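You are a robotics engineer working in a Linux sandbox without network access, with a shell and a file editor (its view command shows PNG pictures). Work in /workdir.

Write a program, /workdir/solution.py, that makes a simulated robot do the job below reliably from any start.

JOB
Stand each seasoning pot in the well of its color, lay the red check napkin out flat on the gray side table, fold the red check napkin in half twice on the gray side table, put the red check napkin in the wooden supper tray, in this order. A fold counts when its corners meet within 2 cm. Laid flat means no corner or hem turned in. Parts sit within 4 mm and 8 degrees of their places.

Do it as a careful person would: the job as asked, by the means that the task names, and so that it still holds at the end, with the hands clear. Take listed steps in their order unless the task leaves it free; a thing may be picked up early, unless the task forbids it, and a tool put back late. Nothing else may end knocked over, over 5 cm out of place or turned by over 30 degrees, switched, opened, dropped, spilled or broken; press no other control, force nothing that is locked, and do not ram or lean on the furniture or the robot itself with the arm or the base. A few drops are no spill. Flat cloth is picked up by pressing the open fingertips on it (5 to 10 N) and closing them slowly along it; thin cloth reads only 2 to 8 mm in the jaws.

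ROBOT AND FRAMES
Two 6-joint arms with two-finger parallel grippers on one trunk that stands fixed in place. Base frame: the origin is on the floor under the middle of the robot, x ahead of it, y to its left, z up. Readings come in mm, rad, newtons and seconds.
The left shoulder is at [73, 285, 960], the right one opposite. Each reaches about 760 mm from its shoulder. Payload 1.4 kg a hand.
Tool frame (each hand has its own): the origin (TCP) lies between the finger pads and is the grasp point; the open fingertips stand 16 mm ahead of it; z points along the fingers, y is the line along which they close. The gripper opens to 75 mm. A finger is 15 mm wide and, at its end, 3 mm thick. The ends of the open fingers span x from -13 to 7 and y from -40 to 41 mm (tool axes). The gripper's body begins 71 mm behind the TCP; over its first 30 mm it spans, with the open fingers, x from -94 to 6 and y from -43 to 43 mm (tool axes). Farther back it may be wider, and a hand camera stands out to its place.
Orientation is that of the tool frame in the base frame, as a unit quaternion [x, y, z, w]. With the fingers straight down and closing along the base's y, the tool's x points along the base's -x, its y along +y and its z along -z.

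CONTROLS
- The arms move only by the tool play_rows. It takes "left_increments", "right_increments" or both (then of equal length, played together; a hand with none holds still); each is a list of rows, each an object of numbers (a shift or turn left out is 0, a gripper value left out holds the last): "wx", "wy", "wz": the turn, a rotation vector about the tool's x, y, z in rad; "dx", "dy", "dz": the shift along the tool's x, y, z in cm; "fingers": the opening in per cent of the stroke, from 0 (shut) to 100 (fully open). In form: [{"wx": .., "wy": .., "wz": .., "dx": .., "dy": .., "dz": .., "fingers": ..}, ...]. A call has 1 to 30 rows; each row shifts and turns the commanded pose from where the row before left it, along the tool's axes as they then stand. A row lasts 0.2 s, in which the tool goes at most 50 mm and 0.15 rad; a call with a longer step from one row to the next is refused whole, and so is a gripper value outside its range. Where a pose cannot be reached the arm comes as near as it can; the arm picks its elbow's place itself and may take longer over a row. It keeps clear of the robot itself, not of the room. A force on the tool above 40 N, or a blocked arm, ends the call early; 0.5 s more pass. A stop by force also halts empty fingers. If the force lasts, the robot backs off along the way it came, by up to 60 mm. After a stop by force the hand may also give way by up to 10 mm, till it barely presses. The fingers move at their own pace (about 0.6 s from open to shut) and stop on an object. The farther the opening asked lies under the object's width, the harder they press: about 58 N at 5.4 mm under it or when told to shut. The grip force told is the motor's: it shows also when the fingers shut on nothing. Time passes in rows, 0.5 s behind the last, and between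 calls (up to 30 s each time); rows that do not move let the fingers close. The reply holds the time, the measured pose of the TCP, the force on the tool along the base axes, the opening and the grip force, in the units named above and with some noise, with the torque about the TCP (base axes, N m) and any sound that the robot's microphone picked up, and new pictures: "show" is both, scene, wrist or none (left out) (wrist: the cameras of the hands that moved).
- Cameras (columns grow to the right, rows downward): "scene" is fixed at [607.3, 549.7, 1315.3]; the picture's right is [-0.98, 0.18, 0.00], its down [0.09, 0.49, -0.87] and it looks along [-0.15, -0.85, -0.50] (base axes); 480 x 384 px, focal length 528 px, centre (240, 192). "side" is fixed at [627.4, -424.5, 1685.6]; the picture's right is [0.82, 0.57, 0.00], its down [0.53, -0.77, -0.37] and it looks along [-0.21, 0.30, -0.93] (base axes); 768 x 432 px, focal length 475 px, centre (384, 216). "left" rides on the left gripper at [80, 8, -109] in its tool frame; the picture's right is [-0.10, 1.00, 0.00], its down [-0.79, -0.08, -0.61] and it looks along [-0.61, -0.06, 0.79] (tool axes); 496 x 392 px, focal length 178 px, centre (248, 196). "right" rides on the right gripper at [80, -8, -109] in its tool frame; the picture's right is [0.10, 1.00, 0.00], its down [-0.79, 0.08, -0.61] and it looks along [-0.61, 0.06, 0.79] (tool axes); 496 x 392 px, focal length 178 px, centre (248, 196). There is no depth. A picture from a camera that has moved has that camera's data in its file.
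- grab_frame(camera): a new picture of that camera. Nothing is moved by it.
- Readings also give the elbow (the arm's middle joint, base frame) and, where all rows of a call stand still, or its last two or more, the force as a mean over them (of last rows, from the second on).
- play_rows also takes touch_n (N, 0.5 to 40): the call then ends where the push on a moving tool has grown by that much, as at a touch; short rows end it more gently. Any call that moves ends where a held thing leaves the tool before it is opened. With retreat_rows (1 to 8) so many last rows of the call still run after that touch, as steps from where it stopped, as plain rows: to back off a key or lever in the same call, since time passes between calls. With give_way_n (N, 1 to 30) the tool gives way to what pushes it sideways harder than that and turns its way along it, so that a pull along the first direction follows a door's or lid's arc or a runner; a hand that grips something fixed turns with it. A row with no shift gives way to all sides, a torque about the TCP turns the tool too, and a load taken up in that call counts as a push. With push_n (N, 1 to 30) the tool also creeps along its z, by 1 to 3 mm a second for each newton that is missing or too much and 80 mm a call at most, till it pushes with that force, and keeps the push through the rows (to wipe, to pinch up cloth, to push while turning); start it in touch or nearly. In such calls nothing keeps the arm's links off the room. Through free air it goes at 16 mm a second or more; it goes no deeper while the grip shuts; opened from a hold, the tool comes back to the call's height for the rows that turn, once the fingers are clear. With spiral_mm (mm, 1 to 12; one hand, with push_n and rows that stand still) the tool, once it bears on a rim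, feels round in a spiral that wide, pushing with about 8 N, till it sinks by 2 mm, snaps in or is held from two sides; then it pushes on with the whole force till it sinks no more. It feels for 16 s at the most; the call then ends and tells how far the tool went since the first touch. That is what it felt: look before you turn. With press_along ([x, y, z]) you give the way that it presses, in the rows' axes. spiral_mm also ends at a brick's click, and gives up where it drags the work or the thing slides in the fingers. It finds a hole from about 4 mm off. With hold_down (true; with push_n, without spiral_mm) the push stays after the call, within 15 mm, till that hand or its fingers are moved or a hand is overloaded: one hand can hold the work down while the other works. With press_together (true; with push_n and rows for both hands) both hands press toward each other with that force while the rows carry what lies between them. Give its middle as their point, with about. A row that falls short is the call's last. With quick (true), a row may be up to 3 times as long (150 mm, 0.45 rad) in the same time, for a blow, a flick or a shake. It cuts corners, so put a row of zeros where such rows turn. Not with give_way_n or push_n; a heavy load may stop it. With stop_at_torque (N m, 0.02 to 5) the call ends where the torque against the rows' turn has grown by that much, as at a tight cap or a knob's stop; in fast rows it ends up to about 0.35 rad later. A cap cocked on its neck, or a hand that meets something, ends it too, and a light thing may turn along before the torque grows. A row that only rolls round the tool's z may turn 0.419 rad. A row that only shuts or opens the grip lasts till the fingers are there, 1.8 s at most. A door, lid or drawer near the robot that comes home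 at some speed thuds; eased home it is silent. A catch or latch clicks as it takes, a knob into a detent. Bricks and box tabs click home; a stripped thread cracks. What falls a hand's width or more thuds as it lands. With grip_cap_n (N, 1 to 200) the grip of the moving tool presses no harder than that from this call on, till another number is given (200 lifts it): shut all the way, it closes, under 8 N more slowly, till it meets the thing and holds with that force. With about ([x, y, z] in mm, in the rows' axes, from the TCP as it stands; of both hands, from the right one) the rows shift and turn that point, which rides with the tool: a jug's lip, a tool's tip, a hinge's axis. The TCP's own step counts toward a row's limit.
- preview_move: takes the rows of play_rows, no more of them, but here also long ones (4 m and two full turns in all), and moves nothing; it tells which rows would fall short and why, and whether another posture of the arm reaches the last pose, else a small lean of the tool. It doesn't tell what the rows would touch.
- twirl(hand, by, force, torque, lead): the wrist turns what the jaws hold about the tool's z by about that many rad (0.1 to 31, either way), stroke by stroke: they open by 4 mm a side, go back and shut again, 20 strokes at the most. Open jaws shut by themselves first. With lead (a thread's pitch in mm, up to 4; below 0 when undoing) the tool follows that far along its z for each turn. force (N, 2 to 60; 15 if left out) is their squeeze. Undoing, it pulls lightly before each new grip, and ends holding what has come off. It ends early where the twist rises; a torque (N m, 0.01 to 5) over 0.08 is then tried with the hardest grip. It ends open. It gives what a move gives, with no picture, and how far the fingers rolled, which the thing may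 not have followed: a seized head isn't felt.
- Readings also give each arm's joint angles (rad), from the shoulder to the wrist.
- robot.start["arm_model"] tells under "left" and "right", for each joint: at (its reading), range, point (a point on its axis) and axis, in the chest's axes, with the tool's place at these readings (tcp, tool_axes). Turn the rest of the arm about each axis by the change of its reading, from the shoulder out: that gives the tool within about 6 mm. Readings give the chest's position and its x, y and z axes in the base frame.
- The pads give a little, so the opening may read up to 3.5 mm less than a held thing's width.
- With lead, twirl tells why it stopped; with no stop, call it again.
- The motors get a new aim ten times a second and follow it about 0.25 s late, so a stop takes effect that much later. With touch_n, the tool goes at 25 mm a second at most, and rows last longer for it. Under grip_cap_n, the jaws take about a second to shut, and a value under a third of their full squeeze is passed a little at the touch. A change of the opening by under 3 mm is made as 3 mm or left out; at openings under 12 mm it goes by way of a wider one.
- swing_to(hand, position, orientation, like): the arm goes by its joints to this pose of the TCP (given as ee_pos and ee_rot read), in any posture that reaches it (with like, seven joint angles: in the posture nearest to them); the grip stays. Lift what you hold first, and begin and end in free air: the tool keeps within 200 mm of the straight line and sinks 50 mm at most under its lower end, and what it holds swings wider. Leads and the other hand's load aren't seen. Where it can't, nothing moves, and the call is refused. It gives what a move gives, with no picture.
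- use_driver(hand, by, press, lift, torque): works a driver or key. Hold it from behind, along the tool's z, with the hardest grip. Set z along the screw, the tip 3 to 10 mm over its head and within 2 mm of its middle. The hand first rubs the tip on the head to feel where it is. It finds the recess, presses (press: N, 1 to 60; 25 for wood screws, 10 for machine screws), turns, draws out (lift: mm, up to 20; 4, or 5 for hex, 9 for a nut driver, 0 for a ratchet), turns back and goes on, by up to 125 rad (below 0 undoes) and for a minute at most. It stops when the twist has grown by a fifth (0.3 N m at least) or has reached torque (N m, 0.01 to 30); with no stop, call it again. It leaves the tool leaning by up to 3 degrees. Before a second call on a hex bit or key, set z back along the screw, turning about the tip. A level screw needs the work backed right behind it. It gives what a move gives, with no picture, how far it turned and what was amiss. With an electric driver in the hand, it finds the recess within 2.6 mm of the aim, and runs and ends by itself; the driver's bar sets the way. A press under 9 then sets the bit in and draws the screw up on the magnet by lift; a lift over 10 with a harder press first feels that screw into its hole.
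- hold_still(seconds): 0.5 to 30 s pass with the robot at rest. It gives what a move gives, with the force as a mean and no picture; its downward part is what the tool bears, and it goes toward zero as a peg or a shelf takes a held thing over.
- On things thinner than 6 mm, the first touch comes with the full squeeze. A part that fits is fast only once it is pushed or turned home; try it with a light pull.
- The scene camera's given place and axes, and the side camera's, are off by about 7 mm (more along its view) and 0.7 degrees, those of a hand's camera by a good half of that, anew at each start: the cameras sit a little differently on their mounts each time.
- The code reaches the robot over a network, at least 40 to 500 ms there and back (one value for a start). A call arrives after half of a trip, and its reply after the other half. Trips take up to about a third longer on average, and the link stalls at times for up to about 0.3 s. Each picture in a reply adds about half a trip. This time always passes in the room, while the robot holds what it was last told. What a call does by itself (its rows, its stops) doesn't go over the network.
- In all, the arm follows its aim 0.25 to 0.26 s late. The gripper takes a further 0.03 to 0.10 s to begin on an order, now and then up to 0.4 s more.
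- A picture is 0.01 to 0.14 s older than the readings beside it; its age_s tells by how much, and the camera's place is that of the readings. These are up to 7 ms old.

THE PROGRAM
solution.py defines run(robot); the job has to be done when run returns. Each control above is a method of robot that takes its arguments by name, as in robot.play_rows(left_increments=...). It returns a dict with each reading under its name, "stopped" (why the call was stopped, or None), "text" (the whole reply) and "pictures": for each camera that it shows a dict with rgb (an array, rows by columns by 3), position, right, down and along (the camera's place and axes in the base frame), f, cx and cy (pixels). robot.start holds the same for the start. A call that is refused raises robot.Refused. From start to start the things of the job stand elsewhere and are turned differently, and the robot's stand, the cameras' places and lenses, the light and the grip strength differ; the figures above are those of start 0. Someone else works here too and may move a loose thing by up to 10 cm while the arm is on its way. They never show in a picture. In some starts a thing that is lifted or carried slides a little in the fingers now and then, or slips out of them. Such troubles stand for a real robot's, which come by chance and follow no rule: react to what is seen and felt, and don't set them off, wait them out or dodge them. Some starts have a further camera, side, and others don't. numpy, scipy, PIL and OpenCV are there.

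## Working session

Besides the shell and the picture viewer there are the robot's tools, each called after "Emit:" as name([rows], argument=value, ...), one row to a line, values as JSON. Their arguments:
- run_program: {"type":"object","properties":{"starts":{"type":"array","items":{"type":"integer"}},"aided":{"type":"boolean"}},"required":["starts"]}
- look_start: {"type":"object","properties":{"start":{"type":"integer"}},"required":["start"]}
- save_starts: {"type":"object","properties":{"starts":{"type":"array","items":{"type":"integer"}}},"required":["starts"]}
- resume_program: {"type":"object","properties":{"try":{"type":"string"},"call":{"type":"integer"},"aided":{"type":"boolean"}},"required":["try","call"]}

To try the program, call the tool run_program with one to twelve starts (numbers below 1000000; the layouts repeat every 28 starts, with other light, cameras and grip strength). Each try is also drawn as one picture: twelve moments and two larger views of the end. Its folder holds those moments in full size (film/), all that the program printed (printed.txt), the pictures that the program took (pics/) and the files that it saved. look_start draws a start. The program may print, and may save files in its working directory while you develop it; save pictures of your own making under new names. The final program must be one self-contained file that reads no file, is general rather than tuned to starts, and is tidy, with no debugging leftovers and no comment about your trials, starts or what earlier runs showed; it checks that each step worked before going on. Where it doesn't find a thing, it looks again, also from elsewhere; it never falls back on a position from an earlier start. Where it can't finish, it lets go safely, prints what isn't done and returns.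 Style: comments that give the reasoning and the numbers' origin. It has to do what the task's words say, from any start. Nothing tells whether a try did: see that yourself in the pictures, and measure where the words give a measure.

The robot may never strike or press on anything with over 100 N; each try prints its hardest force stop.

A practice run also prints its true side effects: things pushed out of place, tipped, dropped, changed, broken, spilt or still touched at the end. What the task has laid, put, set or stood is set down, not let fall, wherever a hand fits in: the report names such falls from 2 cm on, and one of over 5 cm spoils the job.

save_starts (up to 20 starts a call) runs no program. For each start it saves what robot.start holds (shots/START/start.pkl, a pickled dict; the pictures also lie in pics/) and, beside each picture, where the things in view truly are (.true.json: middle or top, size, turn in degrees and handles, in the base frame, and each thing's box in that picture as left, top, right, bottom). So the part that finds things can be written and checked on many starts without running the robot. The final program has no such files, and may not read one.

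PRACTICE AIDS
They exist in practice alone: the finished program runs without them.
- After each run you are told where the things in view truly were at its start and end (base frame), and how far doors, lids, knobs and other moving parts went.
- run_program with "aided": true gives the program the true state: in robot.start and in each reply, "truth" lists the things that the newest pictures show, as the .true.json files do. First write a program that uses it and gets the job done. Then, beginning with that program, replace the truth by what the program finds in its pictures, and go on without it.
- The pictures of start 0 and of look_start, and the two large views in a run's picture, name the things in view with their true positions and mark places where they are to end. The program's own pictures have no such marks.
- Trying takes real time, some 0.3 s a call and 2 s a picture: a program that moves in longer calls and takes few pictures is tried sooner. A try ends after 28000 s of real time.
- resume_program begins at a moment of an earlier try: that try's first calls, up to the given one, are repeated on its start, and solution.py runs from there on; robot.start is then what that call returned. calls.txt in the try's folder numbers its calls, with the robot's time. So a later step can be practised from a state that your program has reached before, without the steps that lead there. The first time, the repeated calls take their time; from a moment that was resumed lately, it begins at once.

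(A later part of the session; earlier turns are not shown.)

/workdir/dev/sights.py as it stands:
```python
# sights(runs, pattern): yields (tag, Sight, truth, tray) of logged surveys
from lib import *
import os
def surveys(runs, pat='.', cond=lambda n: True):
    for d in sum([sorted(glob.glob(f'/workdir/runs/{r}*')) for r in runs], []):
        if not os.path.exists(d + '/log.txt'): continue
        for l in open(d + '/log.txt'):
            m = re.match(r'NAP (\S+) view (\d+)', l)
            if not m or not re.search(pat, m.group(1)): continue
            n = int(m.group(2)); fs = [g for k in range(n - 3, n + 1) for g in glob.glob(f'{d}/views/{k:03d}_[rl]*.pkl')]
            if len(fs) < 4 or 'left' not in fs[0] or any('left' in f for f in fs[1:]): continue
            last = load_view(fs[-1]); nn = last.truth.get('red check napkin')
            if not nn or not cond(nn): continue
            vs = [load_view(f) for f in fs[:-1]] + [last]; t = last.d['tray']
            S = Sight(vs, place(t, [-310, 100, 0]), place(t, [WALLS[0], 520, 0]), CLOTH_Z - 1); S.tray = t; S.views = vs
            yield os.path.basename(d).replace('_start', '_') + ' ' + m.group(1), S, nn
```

```bash
cd /workdir && cat src/40_rig.py src/55_pots.py
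```

```text
# -------------------------------------------------------------------- motion
def increments(poses):
    """The rows that lead from each of these poses to the next."""
    steps = [np.r_[R0.T @ (p1 - p0) / 10, rotvec(R0.T @ R1)] for (p0, R0), (p1, R1) in zip(poses, poses[1:])]
    return [dict(zip(("dx", "dy", "dz", "wx", "wy", "wz"), step.tolist())) for step in steps]


class Rig:
    """Both arms, commanded by true poses: (position, rotation) pairs in the base frame."""

    def __init__(self, robot):
        self.robot, self.reading = robot, robot.start
        self.command = {hand: read_pose(self.reading, hand) for hand in SIDE}
        self.touched = {}   # hand: its height when a stop or a push last shifted its command
        self.fixed = [name for name in robot.start["pictures"] if name not in SIDE]
        self.cal = Calibration(np.zeros(3), self.fixed + list(SIDE))
        self.room = None   # the tray's frame at the start, which tells where the walls are
        self.pots = {}   # colour: middle of the cap, for the pots that stand somewhere
        self.dice = np.random.default_rng(0)
        self.handled = None   # the colour of the pot that the fingers are meant to touch

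    def joints(self, hand):
        return np.delete(self.reading[hand + "_joint angles"], 2)

    def tool(self, hand):
        """Where the hand is."""
        return self.cal.true_tool(hand, self.joints(hand), read_pose(self.reading, hand))

    def goal(self, hand):
        """Where the hand was last told to be."""
        q = inverse(hand, *self.command[hand])
        return self.cal.true_tool(hand, self.joints(hand) if q is None else q, self.command[hand])

    def opening(self, hand):
        return self.reading[hand + "_gripper_width"]

    def clearance(self, hand, pose, opening=75.0, ignore=None, trunk=True):
        """The least gap between the hand and the trunk or the room, pots included and the table's top left out."""
        points = hand_points(hand, pose, opening)
        x, y, z = np.moveaxis(points, -1, 0)
        u, v, _ = np.moveaxis(within(self.room, points), -1, 0)
        gaps = [WALLS[0] - u, v - WALLS[1]] + trunk * [np.maximum(x - TRUNK_X, z - TRUNK_Z)]
        gaps += [np.max([front - u, right - v, z - top], 0) for front, right, top in NEIGHBOURS]
        gaps += [np.maximum(np.hypot(x - cap[0], y - cap[1]) - POT_RADIUS, z - cap[2] - CAP_RISE)
                 for colour, cap in self.pots.items() if colour != ignore]
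        return np.min(gaps, (0, -1))

    def slack(self, hand, pose):
        """How far (rad) the arm stays from its joints' limits in this pose; below 0 out of reach."""
        q = self.cal.read_joints(hand, pose)
        return -1.0 if q is None else min((q - JOINT_MIN).min(), (JOINT_MAX - q).min())

    def play(self, rows, **options):
        """Play rows for one or both hands; returns why they stopped early, or None."""
        self.reading = self.robot.play_rows(**{hand + "_increments": r for hand, r in rows.items()}, **options)
        lost = self.reading["stopped"] or "push_n" in options or "out of reach" in self.reading["text"]
        for hand in rows:
            p, R = self.command[hand]
            for row in rows[hand]:
                p = p + R @ [10 * row.get(k, 0) for k in ("dx", "dy", "dz")]
                R = R @ rot([row.get(k, 0) for k in ("wx", "wy", "wz")])
            self.command[hand] = p, R
            # A stop or a push shifts the command by an unknown amount. The reading stands in
            # for it, and does so well once the hand has come free of what it touched.
            height = self.tool(hand)[0][2]
            if lost or height > self.touched.get(hand, np.inf) + 8:
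                self.command[hand] = read_pose(self.reading, hand)
                self.touched[hand] = height if lost else np.inf
        return self.reading["stopped"]

    def told(self, hand, pose):
        """What to ask for so that the hand truly gets this pose."""
        q = self.cal.read_joints(hand, pose)
        if q is None:
            raise Trouble(f"the {hand} hand does not reach {pose[0].round()}")
        return forward(hand, q)[:2]

    def allows(self, paths):
        """Whether the robot itself finds that its arms get through these poses and past each other."""
        try:
            text = self.robot.preview_move(**{
                hand + "_increments": increments([self.command[hand]] + [self.told(hand, pose) for pose in poses])
                for hand, poses in paths.items()})["text"]
        except (Trouble, self.robot.Refused) as e:
            LOG('   PREVIEW refused', e)
            return False
        if 'every row' not in text: LOG('   PREVIEW', text[:200])
        return "other arm" not in text and all(float(mm) < 20 for mm in re.findall(r"short by ([\d.]+)", text))

    def move(self, paths, step=40.0, opening=None, **options):
        """Go along straight lines through lists of poses, one list for each hand that moves,
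        by `step` mm a row at the most. Returns why the move stopped early, or None."""
        paths = {hand: [self.goal(hand)] + poses for hand, poses in paths.items()}
        counts = np.max([[1 + int(max(np.linalg.norm(p1 - p0) / step, np.linalg.norm(rotvec(R0.T @ R1)) / min(0.13, step / 120)))
                          for (p0, R0), (p1, R1) in zip(poses, poses[1:])] for poses in paths.values()], 0)
        rows = {}
        for hand, poses in paths.items():
            fine = [between(a, b, (i + 1) / count) for a, b, count in zip(poses, poses[1:], counts) for i in range(count)]
            # The robot keeps clear of itself, but it does not know the room.
            stack = tuple(np.array(part) for part in zip(poses[0], *fine))
            gaps = self.clearance(hand, stack, self.opening(hand) if opening is None else opening, self.handled, trunk=False)
            if gaps.min() < min(0, gaps[0]) - 3:
                raise Trouble(f"the {hand} hand has no way to {poses[-1][0].round()}")
            rows[hand] = increments([self.command[hand]] + [self.told(hand, pose) for pose in fine])
            if opening is not None:
                rows[hand][0]["fingers"] = opening / 0.75
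        for first in range(0, counts.sum(), 30):
            if self.play({hand: r[first:first + 30] for hand, r in rows.items()}, **options):
                return self.reading["stopped"]
        return None

    def go(self, paths, **options):
        """A move through free air, where nothing should stop it."""
        stopped = self.move(paths, **options)
        if stopped:
            raise Trouble(stopped)

    def grip(self, openings, **options):
        self.play({hand: [{"fingers": mm / 0.75}] for hand, mm in openings.items()}, **options)

    def look(self, name):
        """A new picture, placed by the calibration, with the hands masked out."""
        view = View(name, self.robot.grab_frame(camera=name)["pictures"][name], self.reading)
        self.cal.pose_view(view)
        if name in SIDE:
            view.hide_hand(view.tool, view.opening)
        return view

    def travel(self, hand, pose, opening=None, step=40.0):
        """Go from one pose above all things to another, by the roomiest of a few ways."""
        start = self.goal(hand)
        floor = min(start[0][2], pose[0][2])
        hub = np.array([330.0, 240 * SIDE[hand], max(floor, 930)])
        out, back = [(p - 110 * outward(hand, p) + 20 * UP, R) for p, R in (start, pose)]
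        ways = [[pose], [(pose[0], start[1]), pose], [(start[0], pose[1]), pose], [back, pose], [out, pose],
                [out, back, pose], [(hub, start[1]), (hub, pose[1]), pose]]
        q0, q1 = inverse(hand, *start), inverse(hand, *pose)
        if q0 is not None and q1 is not None:
            arc = [forward(hand, q)[:2] for q in np.linspace(q0, q1, int(abs(q1 - q0).max() / 0.25) + 2)[1:-1]]
            ways.append([(at(p, max(p[2], floor)), R) for p, R in arc] + [pose])
        other = arm_balls(OTHER[hand], self.goal(OTHER[hand]))

        def gap(pose):
            return min(self.clearance(hand, pose, self.opening(hand)), gap_between(arm_balls(hand, pose), other) + 10)

        enough = min(20, gap(start) - 2, gap(pose) - 2)

        def room(way):
            poses = [between(a, b, t) for a, b in zip([start] + way, way) for t in np.linspace(0, 1, 4 + 16 // len(way))[1:]]
            if min(self.slack(hand, pose) for pose in poses) < 0:
                return -np.inf
            return min([enough] + [gap(pose) for pose in poses])

        rooms = [room(way) for way in ways]
        while max(rooms) < min(enough, 4) and len(ways) < 80:
            p, R = between(start, pose, self.dice.uniform(0, 0.6))
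            p = p + self.dice.normal(0, 70, 3)
            ways.append([(at(p, max(p[2], floor)), R @ rot(self.dice.normal(0, 0.25, 3))), pose])
            rooms.append(room(ways[-1]))
        for k in np.argsort(-np.array(rooms), kind="stable"):
            # A way with ample room needs no second opinion.
            if rooms[k] >= 20 or self.allows({hand: ways[k]}):
                return self.go({hand: ways[k]}, opening=opening, step=step)
        raise Trouble(f"the {hand} hand has no way to {pose[0].round()}")

    def settle(self, hand, pose, tolerance=0.8):
        """The soft joints come to rest a little off their command; move it until they don't."""
        for _ in range(3):
            miss = pose[0] - self.tool(hand)[0]
            if np.linalg.norm(miss) > tolerance:
                self.go({hand: [(self.goal(hand)[0] + miss, pose[1])]}, step=10)

    def rise(self, hands, mm, **options):
        self.go({hand: [(self.goal(hand)[0] + mm * UP, self.goal(hand)[1])] for hand in hands}, **options)

    def press(self, hand, rows, newtons, **options):
        """Press straight down, however the hand leans."""
        return self.play({hand: rows}, push_n=newtons, press_along=(-self.tool(hand)[1][2]).tolist(), **options)

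    def park(self, hand):
        """High up in front of its own shoulder, out of the other hand's way."""
        self.travel(hand, (np.array([215.0, 320 * SIDE[hand], 1000]), aim(0, 5)))

    def park_both(self):
        """The hand that is nearer to the trunk may be in the other one's way."""
        first, second = sorted(SIDE, key=lambda hand: self.tool(hand)[0][0])
        try:
            self.park(first)
        except Trouble:
            first, second = second, first
            self.park(first)
        self.park(second)

    def look_from(self, hand, pose):
        self.travel(hand, pose)
        return self.look(hand)

    def vantage(self, hand, target, height, heading, lean, tilt=0.0):
        """A pose with the TCP at `height` from which the camera sees `target` just above the
        fingertips. It leans further if the arm is too short, and stands further ahead if the trunk
        is in the way. None if there is no such pose."""
        for more, ahead in [(5 * k, 0) for k in range(9)] + [(0, 20 * k) for k in range(1, 8)]:
            R = aim(heading, lean + more) @ rot_x(np.radians(tilt))
            sight = R @ [-0.33, 0, 0.94]
            camera = R @ [80, 0, -109]
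            p = target + sight * (height + camera[2] - target[2]) / sight[2] - camera + [ahead, 0, 0]
            if self.slack(hand, (p, R)) > 0.1 and self.clearance(hand, (p, R)) > 25:
                return p, R
        return None

    def calibrate(self):
        """Find the tray, then look at it with each hand from several sides. Returns the pictures."""
        views = [View(name, picture, self.reading) for name, picture in self.robot.start["pictures"].items()]
        tray = find_tray(views)
        if tray is None:
            raise Trouble("the tray is not to be seen")
        self.cal.state[:3] = tray
        for view in views:
            if view.name in self.fixed:
                self.cal.see_tray(view, rough=True)
        self.room = self.cal.tray.copy()
        self.park("left")
        tours = {"right": [(-110, 0, 960, 0, 10, 0), (-90, 30, 900, -40, 5, 10), (-100, 60, 940, -30, 15, -10),
                           (-140, 20, 880, 15, 0, -8), (-80, 90, 960, 10, 15, 12)],
                 "left": [(-70, 60, 960, -70, 30, 0), (-90, 60, 900, -45, 35, 12), (-60, 80, 920, -90, 30, -15),
                          (-60, 70, 990, -60, 40, 0), (-70, 90, 880, -65, 25, 5)]}
        seen = []
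        for hand, tour in tours.items():
            poses = [self.vantage(hand, place(self.cal.tray, [x, y, 750]), *angles) for x, y, *angles in tour]
            views = [self.look_from(hand, pose) for pose in poses if pose]
            self.cal.see_fingertips(views)
            fits = 0
            for view in views + views[:2]:
                view.free[:] = 1
                self.cal.pose_view(view)
                view.hide_hand(view.tool, view.opening)
                fits += self.cal.see_tray(view, rough=fits < 2)
            if fits < 2:
                raise Trouble(f"the {hand} hand's camera does not find the tray")
            self.park(hand)
            seen += views
        self.room = self.cal.tray.copy()
        return seen


# -------------------------------------------------------------- seating pots
POT_HAND = "right"   # the tray and all places where pots stand are within its reach
GRIP_DEPTH = 6.0     # of the TCP under the cap's dome: the fingertips stay above the tray's rim
CARRY_Z = 817.0      # of a carried pot's foot: over the other pots (802) and the heaped napkin


def well_top(rig, colour):
    """Where the cap of a seated pot is."""
    return place(rig.cal.tray, at(WELLS[COLOURS.index(colour)], TRAY_FLOOR_Z + CAP_HEIGHT))


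def survey_pots(rig, colours, height):
    """Look over the whole free table for these pots."""
    spots = ((-200, -50, -15), (-190, 90, 0), (-180, 230, 15), (-150, 370, 35), (-30, 340, 30), (-40, 210, 15))
    poses = [rig.vantage(POT_HAND, place(rig.room, [x, y, TABLE_Z + CAP_HEIGHT]), height, heading, 5)
             for x, y, heading in spots]
    rig.grip({POT_HAND: 75})
    views = [rig.look_from(POT_HAND, pose) for pose in poses[::-1] if pose]
    for colour in colours:
        rig.pots.pop(colour, None)
    rig.pots.update(find_pots(views, rig.cal.tray, colours))


def plan_pot(rig, colour):
    """How to hold a pot: a merit and the hand's orientations at the pot and at its well. Both have
    the same lean, so that the pot stays upright. Upright fingers are the most exact, but beside
    the wall only a hand that leans towards it has room. None if there is no room at all."""
    plans = []
    for lean in range(0, 49, 8):
        ends = []
        for top, opening, enough in ((rig.pots[colour], 52, 18), (well_top(rig, colour), 44, 9)):
            options = [(-99, 0)]
            for heading in range(-120, 121, 15):
                poses = [(top + (z - GRIP_DEPTH) * UP, aim(heading, lean)) for z in (0, 25, 77)]
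                if min(rig.slack(POT_HAND, pose) for pose in poses[::2]) > 0.1:
                    gap = min(rig.clearance(POT_HAND, pose, opening, colour) for pose in poses)
                    options.append((min(gap, enough) - abs(heading) / 90, heading))
            ends.append(max(options))
        if min(ends)[0] > 2:
            plans.append((ends[0][0] + ends[1][0] - lean / 16, aim(ends[0][1], lean), aim(ends[1][1], lean)))
    return max(plans, key=lambda plan: plan[0], default=None)


def holds_pot(rig):
    return 28 < rig.opening(POT_HAND) < 38   # a pot reads 33


def pick_pot(rig, colour, R):
    """Take the pot by its cap and lift it. Returns where its foot is in the tool frame, or None."""
    top = rig.pots[colour]
    rig.travel(POT_HAND, (top + (77 - GRIP_DEPTH) * UP, R), opening=52)
    # Look from close by: that is more exact, and the pot may have been moved meanwhile.
    fits = []
    for height in (71, 45):
        rig.go({POT_HAND: [(top + height * UP, R)]})
        fits.append(fit_cap(rig.look(POT_HAND), colour, top))
        top = top if fits[-1] is None else fits[-1]
    if all(fit is None for fit in fits):
        rig.rise([POT_HAND], 40)
        return None
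    rig.pots[colour] = top
    rig.go({POT_HAND: [(top + 30 * UP, R)]})
    rig.settle(POT_HAND, (top + 30 * UP, R), 1.5)
    if not rig.move({POT_HAND: [(rig.goal(POT_HAND)[0] - (30 + GRIP_DEPTH) * UP, R)]}, step=12):
        rig.grip({POT_HAND: 0}, grip_cap_n=35)
    if not holds_pot(rig):
        rig.grip({POT_HAND: 52})
        rig.rise([POT_HAND], 77, step=20)
        return None
    p, R = rig.tool(POT_HAND)
    foot = R.T @ (at(top, TABLE_Z) - p) * [1, 0, 1]   # the closing fingers have centred it
    del rig.pots[colour]
    rig.move({POT_HAND: [(rig.goal(POT_HAND)[0] + (CARRY_Z - TABLE_Z) * UP, R)]}, step=15)
    return foot


def look_at_tray(rig, hand):
    """Fit the tray in a new picture of this hand. It is light and may have slid, and leaving
    it some freedom also takes up what the hand strays in just this posture."""
    view = rig.look(hand)
    if holds_pot(rig):
        view.hide(view.tool[0] + np.array([[x, y, z] for x in (-22, 22) for y in (-22, 22) for z in (-50, 15)]))
    rig.cal.loosen_tray(3)
    if not rig.cal.see_tray(view):
        LOG('   tray not fitted', getattr(view, 'stats', None))
        rig.cal.loosen_tray(20)
        rig.cal.see_tray(view, rough=True)
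    return view


def let_pot_go(rig):
    """Open just enough to clear the neighbours, and rise."""
    rig.grip({POT_HAND: 44})
    rig.rise([POT_HAND], 75, step=15)


def put_pot(rig, colour, R, foot, origin):
    """Carry the held pot to its well and seat it. If it won't go in, stand it where it was."""
    def pose(z):
        return at(well_top(rig, colour), z) - R @ foot, R

    def foot_z():
        p, R = rig.tool(POT_HAND)
        return (p + R @ foot)[2]

    def sink(mm):
        rig.move({POT_HAND: [(rig.goal(POT_HAND)[0] - mm * UP, R)]}, step=5)
        LOG('   foot', round(foot_z(), 1), rig.reading['right_ft_force'])

    try:
        rig.travel(POT_HAND, pose(CARRY_Z), step=25)
    except Trouble:
        if not holds_pot(rig):
            return False
        raise
    for feel_round in (False, True):
        look_at_tray(rig, POT_HAND)
        if not holds_pot(rig) or rig.move({POT_HAND: [pose(RING_Z + 7)]}, step=12):
            break
        rig.settle(POT_HAND, pose(RING_Z + 7))
        DEBUG_HOVER(rig, colour, pose(RING_Z + 7), foot)
        # The arm gives by about 1 mm for each newton, so a pot that meets the ring bears lightly.
        sink(15)
        if foot_z() < RING_Z - 2.5:
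            sink(foot_z() - TRAY_FLOOR_Z)
        elif feel_round:
            rig.press(POT_HAND, [{}] * 6, 6, spiral_mm=7)
        if holds_pot(rig) and foot_z() < RING_Z - 7:   # the well is 17 deep
            let_pot_go(rig)
            return True
        rig.rise([POT_HAND], CARRY_Z - foot_z(), step=15)
    if holds_pot(rig):
        rig.travel(POT_HAND, (origin[0] + (CARRY_Z - TABLE_Z) * UP, origin[1]), step=25)
        rig.move({POT_HAND: [(origin[0] + 20 * UP, origin[1])]}, step=12)
        rig.press(POT_HAND, [{}] * 12, 4)
        let_pot_go(rig)
    return False


def unseated_pots(rig):
    """The colours whose cap does not show over its well, seen from two sides if need be."""
    missing = list(COLOURS)
    for heading in (0, -25):
        pose = rig.vantage(POT_HAND, place(rig.cal.tray, [WELLS[0, 0], 0, 800]), 910, heading, 0)
        if missing and pose:
            rig.travel(POT_HAND, pose, opening=75)
            view = look_at_tray(rig, POT_HAND)
            fits = {colour: fit_cap(view, colour, well_top(rig, colour)) for colour in missing}
            LOG('check', {c: None if f is None else (f - well_top(rig, c))[:2].round(1).tolist() for c, f in fits.items()})
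            missing = [colour for colour, fit in fits.items()
                       if fit is None or np.linalg.norm(fit - well_top(rig, colour)) > 5]
    return missing


def seat_pots(rig):
    todo, lost = list(COLOURS), True
    for attempt in range(12):
        if not todo:
            todo = unseated_pots(rig)
            if not todo:
                return
            lost = True
        if lost:
            survey_pots(rig, todo, 930 - 20 * (attempt % 3))
            LOG('survey', {c: p[:2].round().tolist() for c, p in rig.pots.items() if c in todo})
        plans = [(plan_pot(rig, colour), colour) for colour in todo if colour in rig.pots]
        # The pot with most room goes first, which makes room for the others.
        plans = sorted((plan for plan in plans if plan[0]), key=lambda plan: -plan[0][0])
        lost = True
        if plans:
            (_, R_pot, R_well), colour = plans[0]
            rig.handled = colour
            LOG('plan', colour, [ANGLES(R) for R in (R_pot, R_well)])
            foot = pick_pot(rig, colour, R_pot)
            origin = (rig.goal(POT_HAND)[0] - (CARRY_Z - TABLE_Z) * UP, R_pot)
            if foot is not None and put_pot(rig, colour, R_well, foot, origin):
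                todo.remove(colour)
                rig.pots[colour], lost = well_top(rig, colour), False
            LOG('done', colour, foot is not None, not lost, rig.reading['t'])
    raise Trouble("not seated: the " + ", ".join(todo) + " pot")
```

```bash
cd /workdir && cat dev/e50.py && cat dev/devtools.py dev/cloth3.py dev/build.py dev/ed.py
```

```text
CAL_RUN = None
LIMIT = 1900
def DEBUG_SYM(rig, tag):
    c = within(rig.room, TRUE(rig) + [3, 0, 0]) - [0, 0, 740] if tag != 'up' else 0
    if tag != 'up': LOG('  ', tag, 'w', rig.opening('left'), rig.opening('right'), 'tips', *[within(rig.room, tip(rig, h)) - [0, 0, 740] for h in SIDE], c.round().astype(int).tolist())
    if tag in ('down', 'low'): rig.look('left'); rig.look('right')
def state(rig, sight):
    c = rig.corners; D = np.linalg.norm(c[:, None] - c[None], axis=2); d = np.sort(D[np.triu_indices(4, 1)])
    p = sight.patches[0] if sight.patches else None
    if lies_flat(sight): return 'flat', d[0]
    if p and d[5] < 55 and 0.2 < rig.open < 0.33 and len(p.nodes) > 40: return 'square', d[5]
    if p and d[1] < 40 and d[2] > 260 and rig.open > 0.44 and len(p.nodes) > 120:
        return 'strip' if p.steps_across(p.frame(0)[1]) > 13 else 'across', d[1]
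    return 'open', rig.open if d[5] > 80 else d[5]
def run(robot):
    rig = dev_start(robot); spreader = Spreader(rig); hist = []; spun = False
    while True:
        try:
            sight = survey_cloth(rig); CORN(rig, 'op%d' % len(hist)); kind, value = state(rig, sight)
            hist.append(f'{kind[:2]}{value:.0f}' if value > 1 else str(value)); LOG('STATE', kind, value, [len(p.nodes) for p in sight.patches][:3])
            if time.time() - T0 > LIMIT + 900 * (kind != 'open'): break
            if kind != 'open': spreader = Spreader(rig)
            if kind in ('flat', 'strip'):
                if not fold(rig, sight): hist.append('nofold')
            elif kind == 'across': turn_strip(rig, sight)
            elif kind == 'square' and not spun:
                spun = turn_square(rig, sight, 180, 135, (-82, 317))
            elif kind == 'square':
                if to_tray(rig, sight, crease_side(sight, -45)):
                    rig.look_from('right', rig.vantage('right', place(rig.room, BAY), 930, 0, 5)); hist.append(CORN(rig, 'tray'))
                    rig.look_from('right', rig.vantage('right', place(rig.room, BAY + [40, 0, 0]), 930, 10, 10)); rig.park('right')
                break
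            else: spreader.step(sight)
        except Trouble as e:
            LOG('TROUBLE', e); hist.append('(' + str(e)[:40] + ')')
            try: set_down(rig)
            except Trouble as e: hist.append('END ' + str(e)); break
    print(*hist)


# ---- development only
import pickle, time, os, json
np.set_printoptions(precision=1, suppress=True, linewidth=170)
T0 = time.time()
def save_cal(rig): pickle.dump((rig.cal.state, rig.cal.cov, rig.fixed), open('cal.pkl', 'wb'))
import re
START = int(re.search(r'start(\d+)', os.getcwd()).group(1))
CAL_RUN = None
def dev_rig(robot):
    if robot.start['t'] == 0:
        rig = Rig(robot); rig.calibrate(); save_cal(rig)
        pickle.dump((rig.cal.state, rig.cal.cov, rig.fixed), open(f'/workdir/cache/{START}.pkl', 'wb'))
        return rig
    state, cov, fixed = pickle.load(open(f'/workdir/runs/{CAL_RUN}_start{START}/cal.pkl' if CAL_RUN else f'/workdir/cache/{START}.pkl', 'rb'))
    robot.start['pictures'] = {n: None for n in fixed}
    rig = Rig(robot); rig.cal.state, rig.cal.cov = state, cov; rig.room = rig.cal.tray.copy()
    rig.pots = {c: well_top(rig, c) for c in COLOURS}
    return rig
_look = Rig.look
_n = [0]
def _dev_look(self, name):
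    g = self.robot.grab_frame(camera=name)
    view = View(name, g['pictures'][name], self.reading)
    self.cal.pose_view(view)
    if name in SIDE: view.hide_hand(view.tool, view.opening)
    _n[0] += 1; LAST_TRUTH[0] = g.get('truth')
    os.makedirs('views', exist_ok=True)
    pickle.dump(dict(name=name, picture=g['pictures'][name], reading={k: v for k, v in self.reading.items() if k not in ('pictures', 'truth', 'arm_model')}, camera=view.camera, tool=getattr(view, 'tool', None),
                     tools={h: self.tool(h) for h in SIDE}, truth=g.get('truth'), tray=self.cal.tray.copy()), open(f'views/{_n[0]:03d}_{name}.pkl', 'wb'))
    return view
Rig.look = _dev_look
_logf = open('log.txt', 'a')
def LOG(*a): print(*a, file=_logf, flush=True)
def ANGLES(R):
    d = R @ [0, 1, 0]; return int(round(np.degrees(np.arctan2(-d[0], d[1])))), int(round(np.degrees(np.arccos(-R[2, 2]))))
def DEBUG_HOVER(rig, colour, hover, foot):
    v = rig.look('right'); T = {t['name']: t for t in LAST_TRUTH[0] or [] if 'centre' in t}
    if colour + ' seasoning pot' in T and 'wooden supper tray' in T:
        W = np.array(T['wooden supper tray']['centre'][:2]) + WELLS[COLOURS.index(colour), :2]; P = T[colour + ' seasoning pot']
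        p, R = rig.tool('right')
        LOG('hover', colour, 'true off', np.array(P['centre']) - at(W, 797.5), 'tilt', P['tilt'], 'tray', rig.cal.tray[:2] - T['wooden supper tray']['centre'][:2])
LAST_TRUTH = [None]
_play = Rig.play
def _dev_play(self, rows, **o):
    r = _play(self, rows, **o)
    if r: LOG('   STOP', list(rows), r[:90], self.reading['t'])
    if re.search('short|reach|itself|other', self.reading['text']): LOG('   TEXT', [l[:200] for l in self.reading['text'].split('\n') if re.search('short|reach|itself|other', l)])
    snd = [l for l in self.reading['text'].split('\n') if 'sound' in l or 'heard' in l or 'thud' in l]
    if snd: LOG('   SOUND', snd, self.reading['t'])
    return r
Rig.play = _dev_play


def W(rig, x, y, z): return place(rig.room, [x, y, z])
def NAP(rig, tag=''):
    t = {t['name']: t for t in LAST_TRUTH[0] or [] if 'centre' in t}.get('red check napkin')
    if t is None: LOG('   NAP', tag, None); return
    c = np.array(t['own_corners'], float); rig.corners = c; rig.open = t.get('lies_open') or 0
    LOG('NAP', tag, 'view', _n[0], (c - at(rig.room, 0)).round().astype(int).tolist(), t.get('lies_open'), t.get('top_z'), 'sides', np.linalg.norm(c - np.roll(c, 1, 0), axis=1).round().astype(int).tolist(), 't', rig.reading['t'], 'real', round(time.time() - T0), 'call', _calls[0])
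    return c
def DEBUG_LOOK(rig, tag):
    rig.look('scene'); NAP(rig, tag)
_calls = [0]
def dev_start(robot):
    rig = dev_rig(robot)
    if robot.start['t'] == 0:
        try: seat_pots(rig)
        except Trouble as e: print('POTS', e)
        rig.park('right')
        pickle.dump((rig.cal.state, rig.cal.cov, rig.fixed), open(f'/workdir/cache/{START}.pkl', 'wb'))
    rig.handled = None; rig.grip({'right': 75}, grip_cap_n=200)
    LOG('CLOTH'); return rig

def CORN(rig, tag):
    c = NAP(rig, tag)
    if c is None: return 'none'
    D = np.linalg.norm(c[:, None] - c[None], axis=2); d = np.sort(D[np.triu_indices(4, 1)])
    return d.round().astype(int).tolist()
def FLAT(rig):
    c = rig.corners
    return rig.open > 0.95 and np.linalg.norm(c - np.roll(c, 1, 0), axis=1).min() > 281
def NEXT(specs):
    f = '/workdir/cache/counter'; k = int(open(f).read()); open(f, 'w').write(str(k + 1)); LOG('SPEC', k); return specs[k % len(specs)]
def TRUE(rig, hand='scene'):
    g = rig.robot.grab_frame(camera=hand)
    return np.array([t for t in g['truth'] if t['name'] == 'red check napkin'][0]['own_corners'], float)
def edge_pinch(rig, hand, edge, inw, R, d, newtons):
    opening = d + 14
    p = edge + (d - opening / 2) * inw
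    rig.travel(hand, tip_pose(p + 50 * UP, R), opening=opening)
    touch(rig, hand, p, R, opening, newtons)
    s = np.sign(R[:, 1] @ inw); n = 4
    press_cloth(rig, hand, [{"fingers": f / .75, 'dy': s * opening / n / 20} for f in np.linspace(opening, 0, n + 1)[1:]], newtons)
    p = at(tip(rig, hand), CLOTH_Z); rig.move({hand: [tip_pose(p + 8 * UP, R)]}, step=10)
    LOG('   edge', hand, rig.opening(hand), p - edge); rig.look(hand)
    return p
import glob,sys
files=sorted(glob.glob('/workdir/src/[0-8]*.py'))+(sys.argv[1:] or ['/workdir/src/90_run.py'])
open('/workdir/solution.py','w').write(''.join(open(f).read() for f in files))
class Ed:
    def __init__(s, f): s.f = '/workdir/src/' + f; s.s = open(s.f).read()
    def sub(s, a, b, all=False):
        assert a in s.s, a
        s.s = s.s.replace(a, b) if all else s.s.replace(a, b, 1); s.save(); return s
    def cut(s, a, b, new=''):
        i = s.s.index(a); j = s.s.index(b, i) if b else len(s.s); s.s = s.s[:i] + new + s.s[j:]; s.save(); return s
    def save(s): open(s.f, 'w').write(s.s)
```

```bash
cd /workdir && for d in runs/119_start*; do echo -n "$d "; grep '^NAP op0' $d/log.txt | sed 's/.* t / t /' | tr '\n' ' '; grep '^NAP' $d/log.txt | tail -1 | sed 's/.* t / t /' | tr '\n' ' '; tail -1 $d/printed.txt | cut -c1-210; done; grep -h 'OP tray\|OP spin' runs/119*/log.txt runs/118*/log.txt | cut -c1-120; cat dev/t68.py | head -60; cat dev/cached.py; cat dev/t60.py dev/t61.py
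```

```text
runs/119_start124  t 157.9 real 154 call 0  t 1465.4 real 1932 call 0 0.21 0.23 0.42 0.83 0.73 0.69 0.74 0.74 0.74 0.69 0.72 0.71 0.76 0.78 0.77 0.76 0.79 0.89
runs/119_start125  t 155.3 real 152 call 0  t 1928.6 real 2199 call 0 0.23 0.22 0.26 0.62 0.71 0.73 0.68 0.98 0.84 0.73 0.97 0.96 0.98 fl264 0.96 (the right hand has no way to [ 536. -154) 0.96 (the right hand has no way to [ 536. -154) 0.96 (the right hand has no way to [ 536. -
runs/119_start126  t 179.8 real 181 call 0  t 2772.8 real 2629 call 0 0.28 (the left hand has no way to [ 410.  -17.) 0.45 0.64 0.66 0.58 0.66 0.84 0.83 0.63 0.87 0.9 0.89 0.89 0.88 0.91 fl278 fl284 ac17 st17 st25 nofold st23 nofold st21 nofold st22 nofold st22 st22 nofold st21 n
runs/119_start127  t 179.9 real 162 call 0  t 949.9 real 1229 call 0 0.23 0.25 0.34 0.39 fl280 fl286 ac17 st13 st13 sq26 sq23 [7, 14, 16, 20, 21, 25]
runs/119_start128  t 184.9 real 171 call 0  t 952.5 real 1183 call 0 0.24 0.31 0.84 0.88 fl274 fl282 ac11 st12 st11 sq11 sq10 [5, 12, 198, 199, 208, 209]
runs/119_start129  t 199.6 real 181 call 0  t 1737.1 real 1962 call 0 0.18 0.52 fl280 fl278 ac14 st13 st12 nofold st13 nofold st29 nofold st11 st12 nofold st11 st11 nofold st11 0.45 ac12 st12 st12 0.28 0.28 0.28 0.28
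runs/119_start130  t 213.8 real 178 call 0  t 1374.4 real 1908 call 0 0.18 0.4 0.93 fl277 ac26 st26 st22 0.26 0.23 0.26 0.25 0.24 0.23 0.2
runs/119_start131  t 164.8 real 158 call 0  t 1971.9 real 2366 call 0 0.2 0.33 0.37 0.78 0.89 0.97 0.8 0.39 0.39 0.4 0.41 0.43 0.97 0.79 0.86 0.78 0.8 fl281 0.98 fl278 fl284 ac7 st14 st14 sq23 sq25 [6, 56, 149, 154, 164, 170]
runs/119_start132  t 165.8 real 164 call 0  t 1318.2 real 1961 call 0 0.21 0.37 (the napkin has slipped) 0.18 0.23 0.54 0.57 0.57 0.35 (the napkin has slipped) 0.22 (the napkin has slipped) 0.19 0.26 0.33 0.66 0.74 0.65
runs/119_start133  t 218.2 real 183 call 0  t 1760.8 real 1984 call 0 0.24 0.33 0.87 0.96 fl282 0.98 0.95 0.95 fl267 fl280 ac16 st15 st23 nofold st17 st16 nofold st16 st16 nofold st17 nofold 0.46
runs/119_start134  t 155.3 real 154 call 0  t 1670.8 real 1983 call 0 0.24 0.33 0.38 0.88 0.89 0.87 0.89 0.96 0.97 0.76 fl283 0.96 0.94 0.98 0.95 fl280 0.95 0.88 0.88 0.97 0.96 0.96
runs/119_start137  t 162.7 real 162 call 0  t 1488.8 real 1956 call 0 0.23 0.47 0.49 (the right hand has no way to [ 364. -280) 0.49 (the right hand has no way to [ 362. -282) 0.49 (the right hand has no way to [ 362. -278) 0.49 0.78 0.91 0.94 (the left hand has no way to [603. -
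OP spin 180 135 (-50, 3) 0.5039464713021582
OP tray -37.74969436551672 263.98716246144744 -51.66166341625989 (10, [(38, 20), (38, 23), (45, 37), (20, 32), (0, 28), 
OP spin 180 135 (-50, 3) 0.5516706661638491
OP tray -60.07873657393473 250.16366499036852 -70.3129295545031 (15, [(19, 12), (19, 17), (40, 21), (15, 21), (0, 32), (
OP spin 180 135 (-60, 18) 0.4471322063955372
OP tray -50.466442615079714 276.1575878778735 -19.236856778948194 (20, [(70, 28), (70, 38), (51, 41), (27, 34), (-1, 43)
OP spin 180 135 (-60, 3) 0.5394057873671496
OP tray -42.32552597009576 279.23052902350304 -12.613298975138886 (16, [(78, 20), (78, 23), (40, 21), (15, 21), (0, 32),
OP tray -147.3317258929505 283.81399559483765 -85.3810747089337 (12, [(4, 12), (4, 17), (44, 28), (44, 37), (19, 32), (-
OP tray -141.7710328122664 284.6647312747391 -86.36221055708343 (18, [(3, 12), (3, 17), (45, 28), (38, 28), (13, 28), (0
from cached import *
def border(patch, sight, index, out):
    """The column or row at which the napkin ends, going from index in the direction out."""
    point, steps = patch.around(index)
    s = np.arange(0, 4.5, 0.05)
    band = point + (s[:, None, None] * out + np.linspace(-1, 1, 12, endpoint=False)[:, None] * out[::-1]) @ steps
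    log = np.log(1 + sight.read(sight.rgb, band))
    level = (2 * log[..., 0] - log[..., 1]).mean(1)
    drop = level[:-8] - level[8:]
    k = np.flatnonzero((drop > 0.2) & (s[:-8] < sight.reach(point, out @ steps) / CHECK + 1.4))
    if not len(k): return np.nan
    k = max(k[-1] - 7, 0) + drop[max(k[-1] - 7, 0):k[-1] + 1].argmax()
    return index @ out + s[k + 4]
def borders(S):
    p = S.patches[0]; lines = p.lines(); B = np.zeros((4, 2))
    for k in range(4):
        for j, side in enumerate(((k - 1) % 4, (k + 1) % 4)):
            B[k, j] = border(p, S, (lines[k] - 1) * STEPS[k] + (lines[side] - 0.5) * STEPS[side], STEPS[k])
    return lines, B
if __name__ == '__main__':
  for kind in ('square', 'strip'):
    seen = set()
    for tag, S, n in cached(kind):
        c = np.array(n['own_corners'], float)
        if 'dragged' in tag or not S.patches or c.round(-1).tobytes() in seen or np.ptp(c[:, 0]) > 250 and c[:, 0].min() - S.tray[0] < -268: continue
        seen.add(c.round(-1).tobytes())
        p = S.patches[0]; lines, B = borders(S); m, steps = p.frame(0)[0], p.around(p.frame(0)[0], 5)[1]
        cc = (c[:, :2] + [3, -2] - p.around(m, 5)[0]) @ np.linalg.inv(steps)
        o = np.argsort(-c[:, 2])
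        print(tag.ljust(16), len(p.nodes), 'gap', gaps(n)[[0, 1]].round() if kind == 'strip' else gaps(n)[5].round(), 'n', lines[:2] + lines[2:], 'out', ((B - lines[:, None] - 1) * CHECK).round().astype(int).tolist(), 'true', (cc * CHECK).round().astype(int).tolist(), (c[:, 2] - 740).astype(int))
from lib import *
def cached(kind):
    for tag,d,n in pickle.load(open(f'/workdir/cache/{kind}.pkl','rb')):
        S=Sight.__new__(Sight); S.__dict__.update(d); P=Map.__new__(Map); P.__dict__.update(d['plane']); S.plane=P; S.patches=patches(S)
        yield tag,S,n
def crop(S,n,half,scale=2):
    c=S.points.mean(0); X,Y=np.meshgrid(np.arange(c[0]+half,c[0]-half,-1.5/scale),np.arange(c[1]+half,c[1]-half,-1.5/scale),indexing='ij')
    im=bgr(S.read(S.rgb,np.stack([X,Y],-1))*200/np.percentile(S.rgb[...,0][S.cloth>0],95)).copy()
    m=(S.read(S.cloth,np.stack([X,Y],-1))>.5).astype(np.uint8); im[cv2.morphologyEx(m,cv2.MORPH_GRADIENT,np.ones((2,2),np.uint8))>0]=(255,120,0)
    px=lambda p:(int((c[1]+half-p[1])*scale/1.5),int((c[0]+half-p[0])*scale/1.5))
    for p,_ in (S.patches[0].nodes.values() if S.patches else []): cv2.circle(im,px(p),1,(0,0,0),-1)
    for p in n['own_corners']: cv2.circle(im,px(np.add(p,[3,-2,0])),2,(0,255,0),-1)
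    return im
def gaps(n):
    c=np.array(n['own_corners'],float); return np.sort(np.linalg.norm(c[:,None]-c[None],axis=2)[np.triu_indices(4,1)])
from sights import *
import time
class P:
    def __init__(s,rig,w,kind): s.rig,s.w=rig,w; s.onward=lambda r,p,push:(Hem.onward if kind=='h' else Sheet.onward)(s,r,p,push)
    def abreast(s,d): return {h:place(s.rig.room,[0,0,0]) for h in SIDE}
for tx,ty in ((580,-380),(530,-330),(480,-330),(530,-480),(580,-330),(580,-480)):
    rig=fake_rig(112,[tx+3,ty-3,0]); out=[]
    for kind,w in (('h',252),('h',190),('h',130),('s',252),('s',104)):
        sc=Scooping(rig,P(rig,w,kind)); r=[]
        for y in (313,335,352) if w>180 else (300,340,380):
            pl=sc.plan_scoop({h:place(rig.room,[TABLE_FRONT-OVERHANG,y+s*w/2,CLOTH_Z]) for h,s in SIDE.items()})
            r.append(pl and (round(pl[0]),pl[1],pl[2]))
        out.append(f'{kind}{w} {r}')
    print(tx,ty,*out,sep='\n   ')
from sights import *
for tx,ty in ((580,-380),(530,-380),(530,-430),(530,-480),(580,-480)):
    rig=fake_rig(112,[tx+3,ty-3,0])
    for y in (335,):
        edges={h:place(rig.room,[TABLE_FRONT-OVERHANG,y+s*126,CLOTH_Z]) for h,s in SIDE.items()}
        pl=plan_way(rig,Hem.onward(None,rig,edges,0),20)
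        print(tx,ty,round(pl[0]))
        for h in SIDE: print('  ',h,[ANGLES(p[h][1]) for p in pl[1]][1:])
```

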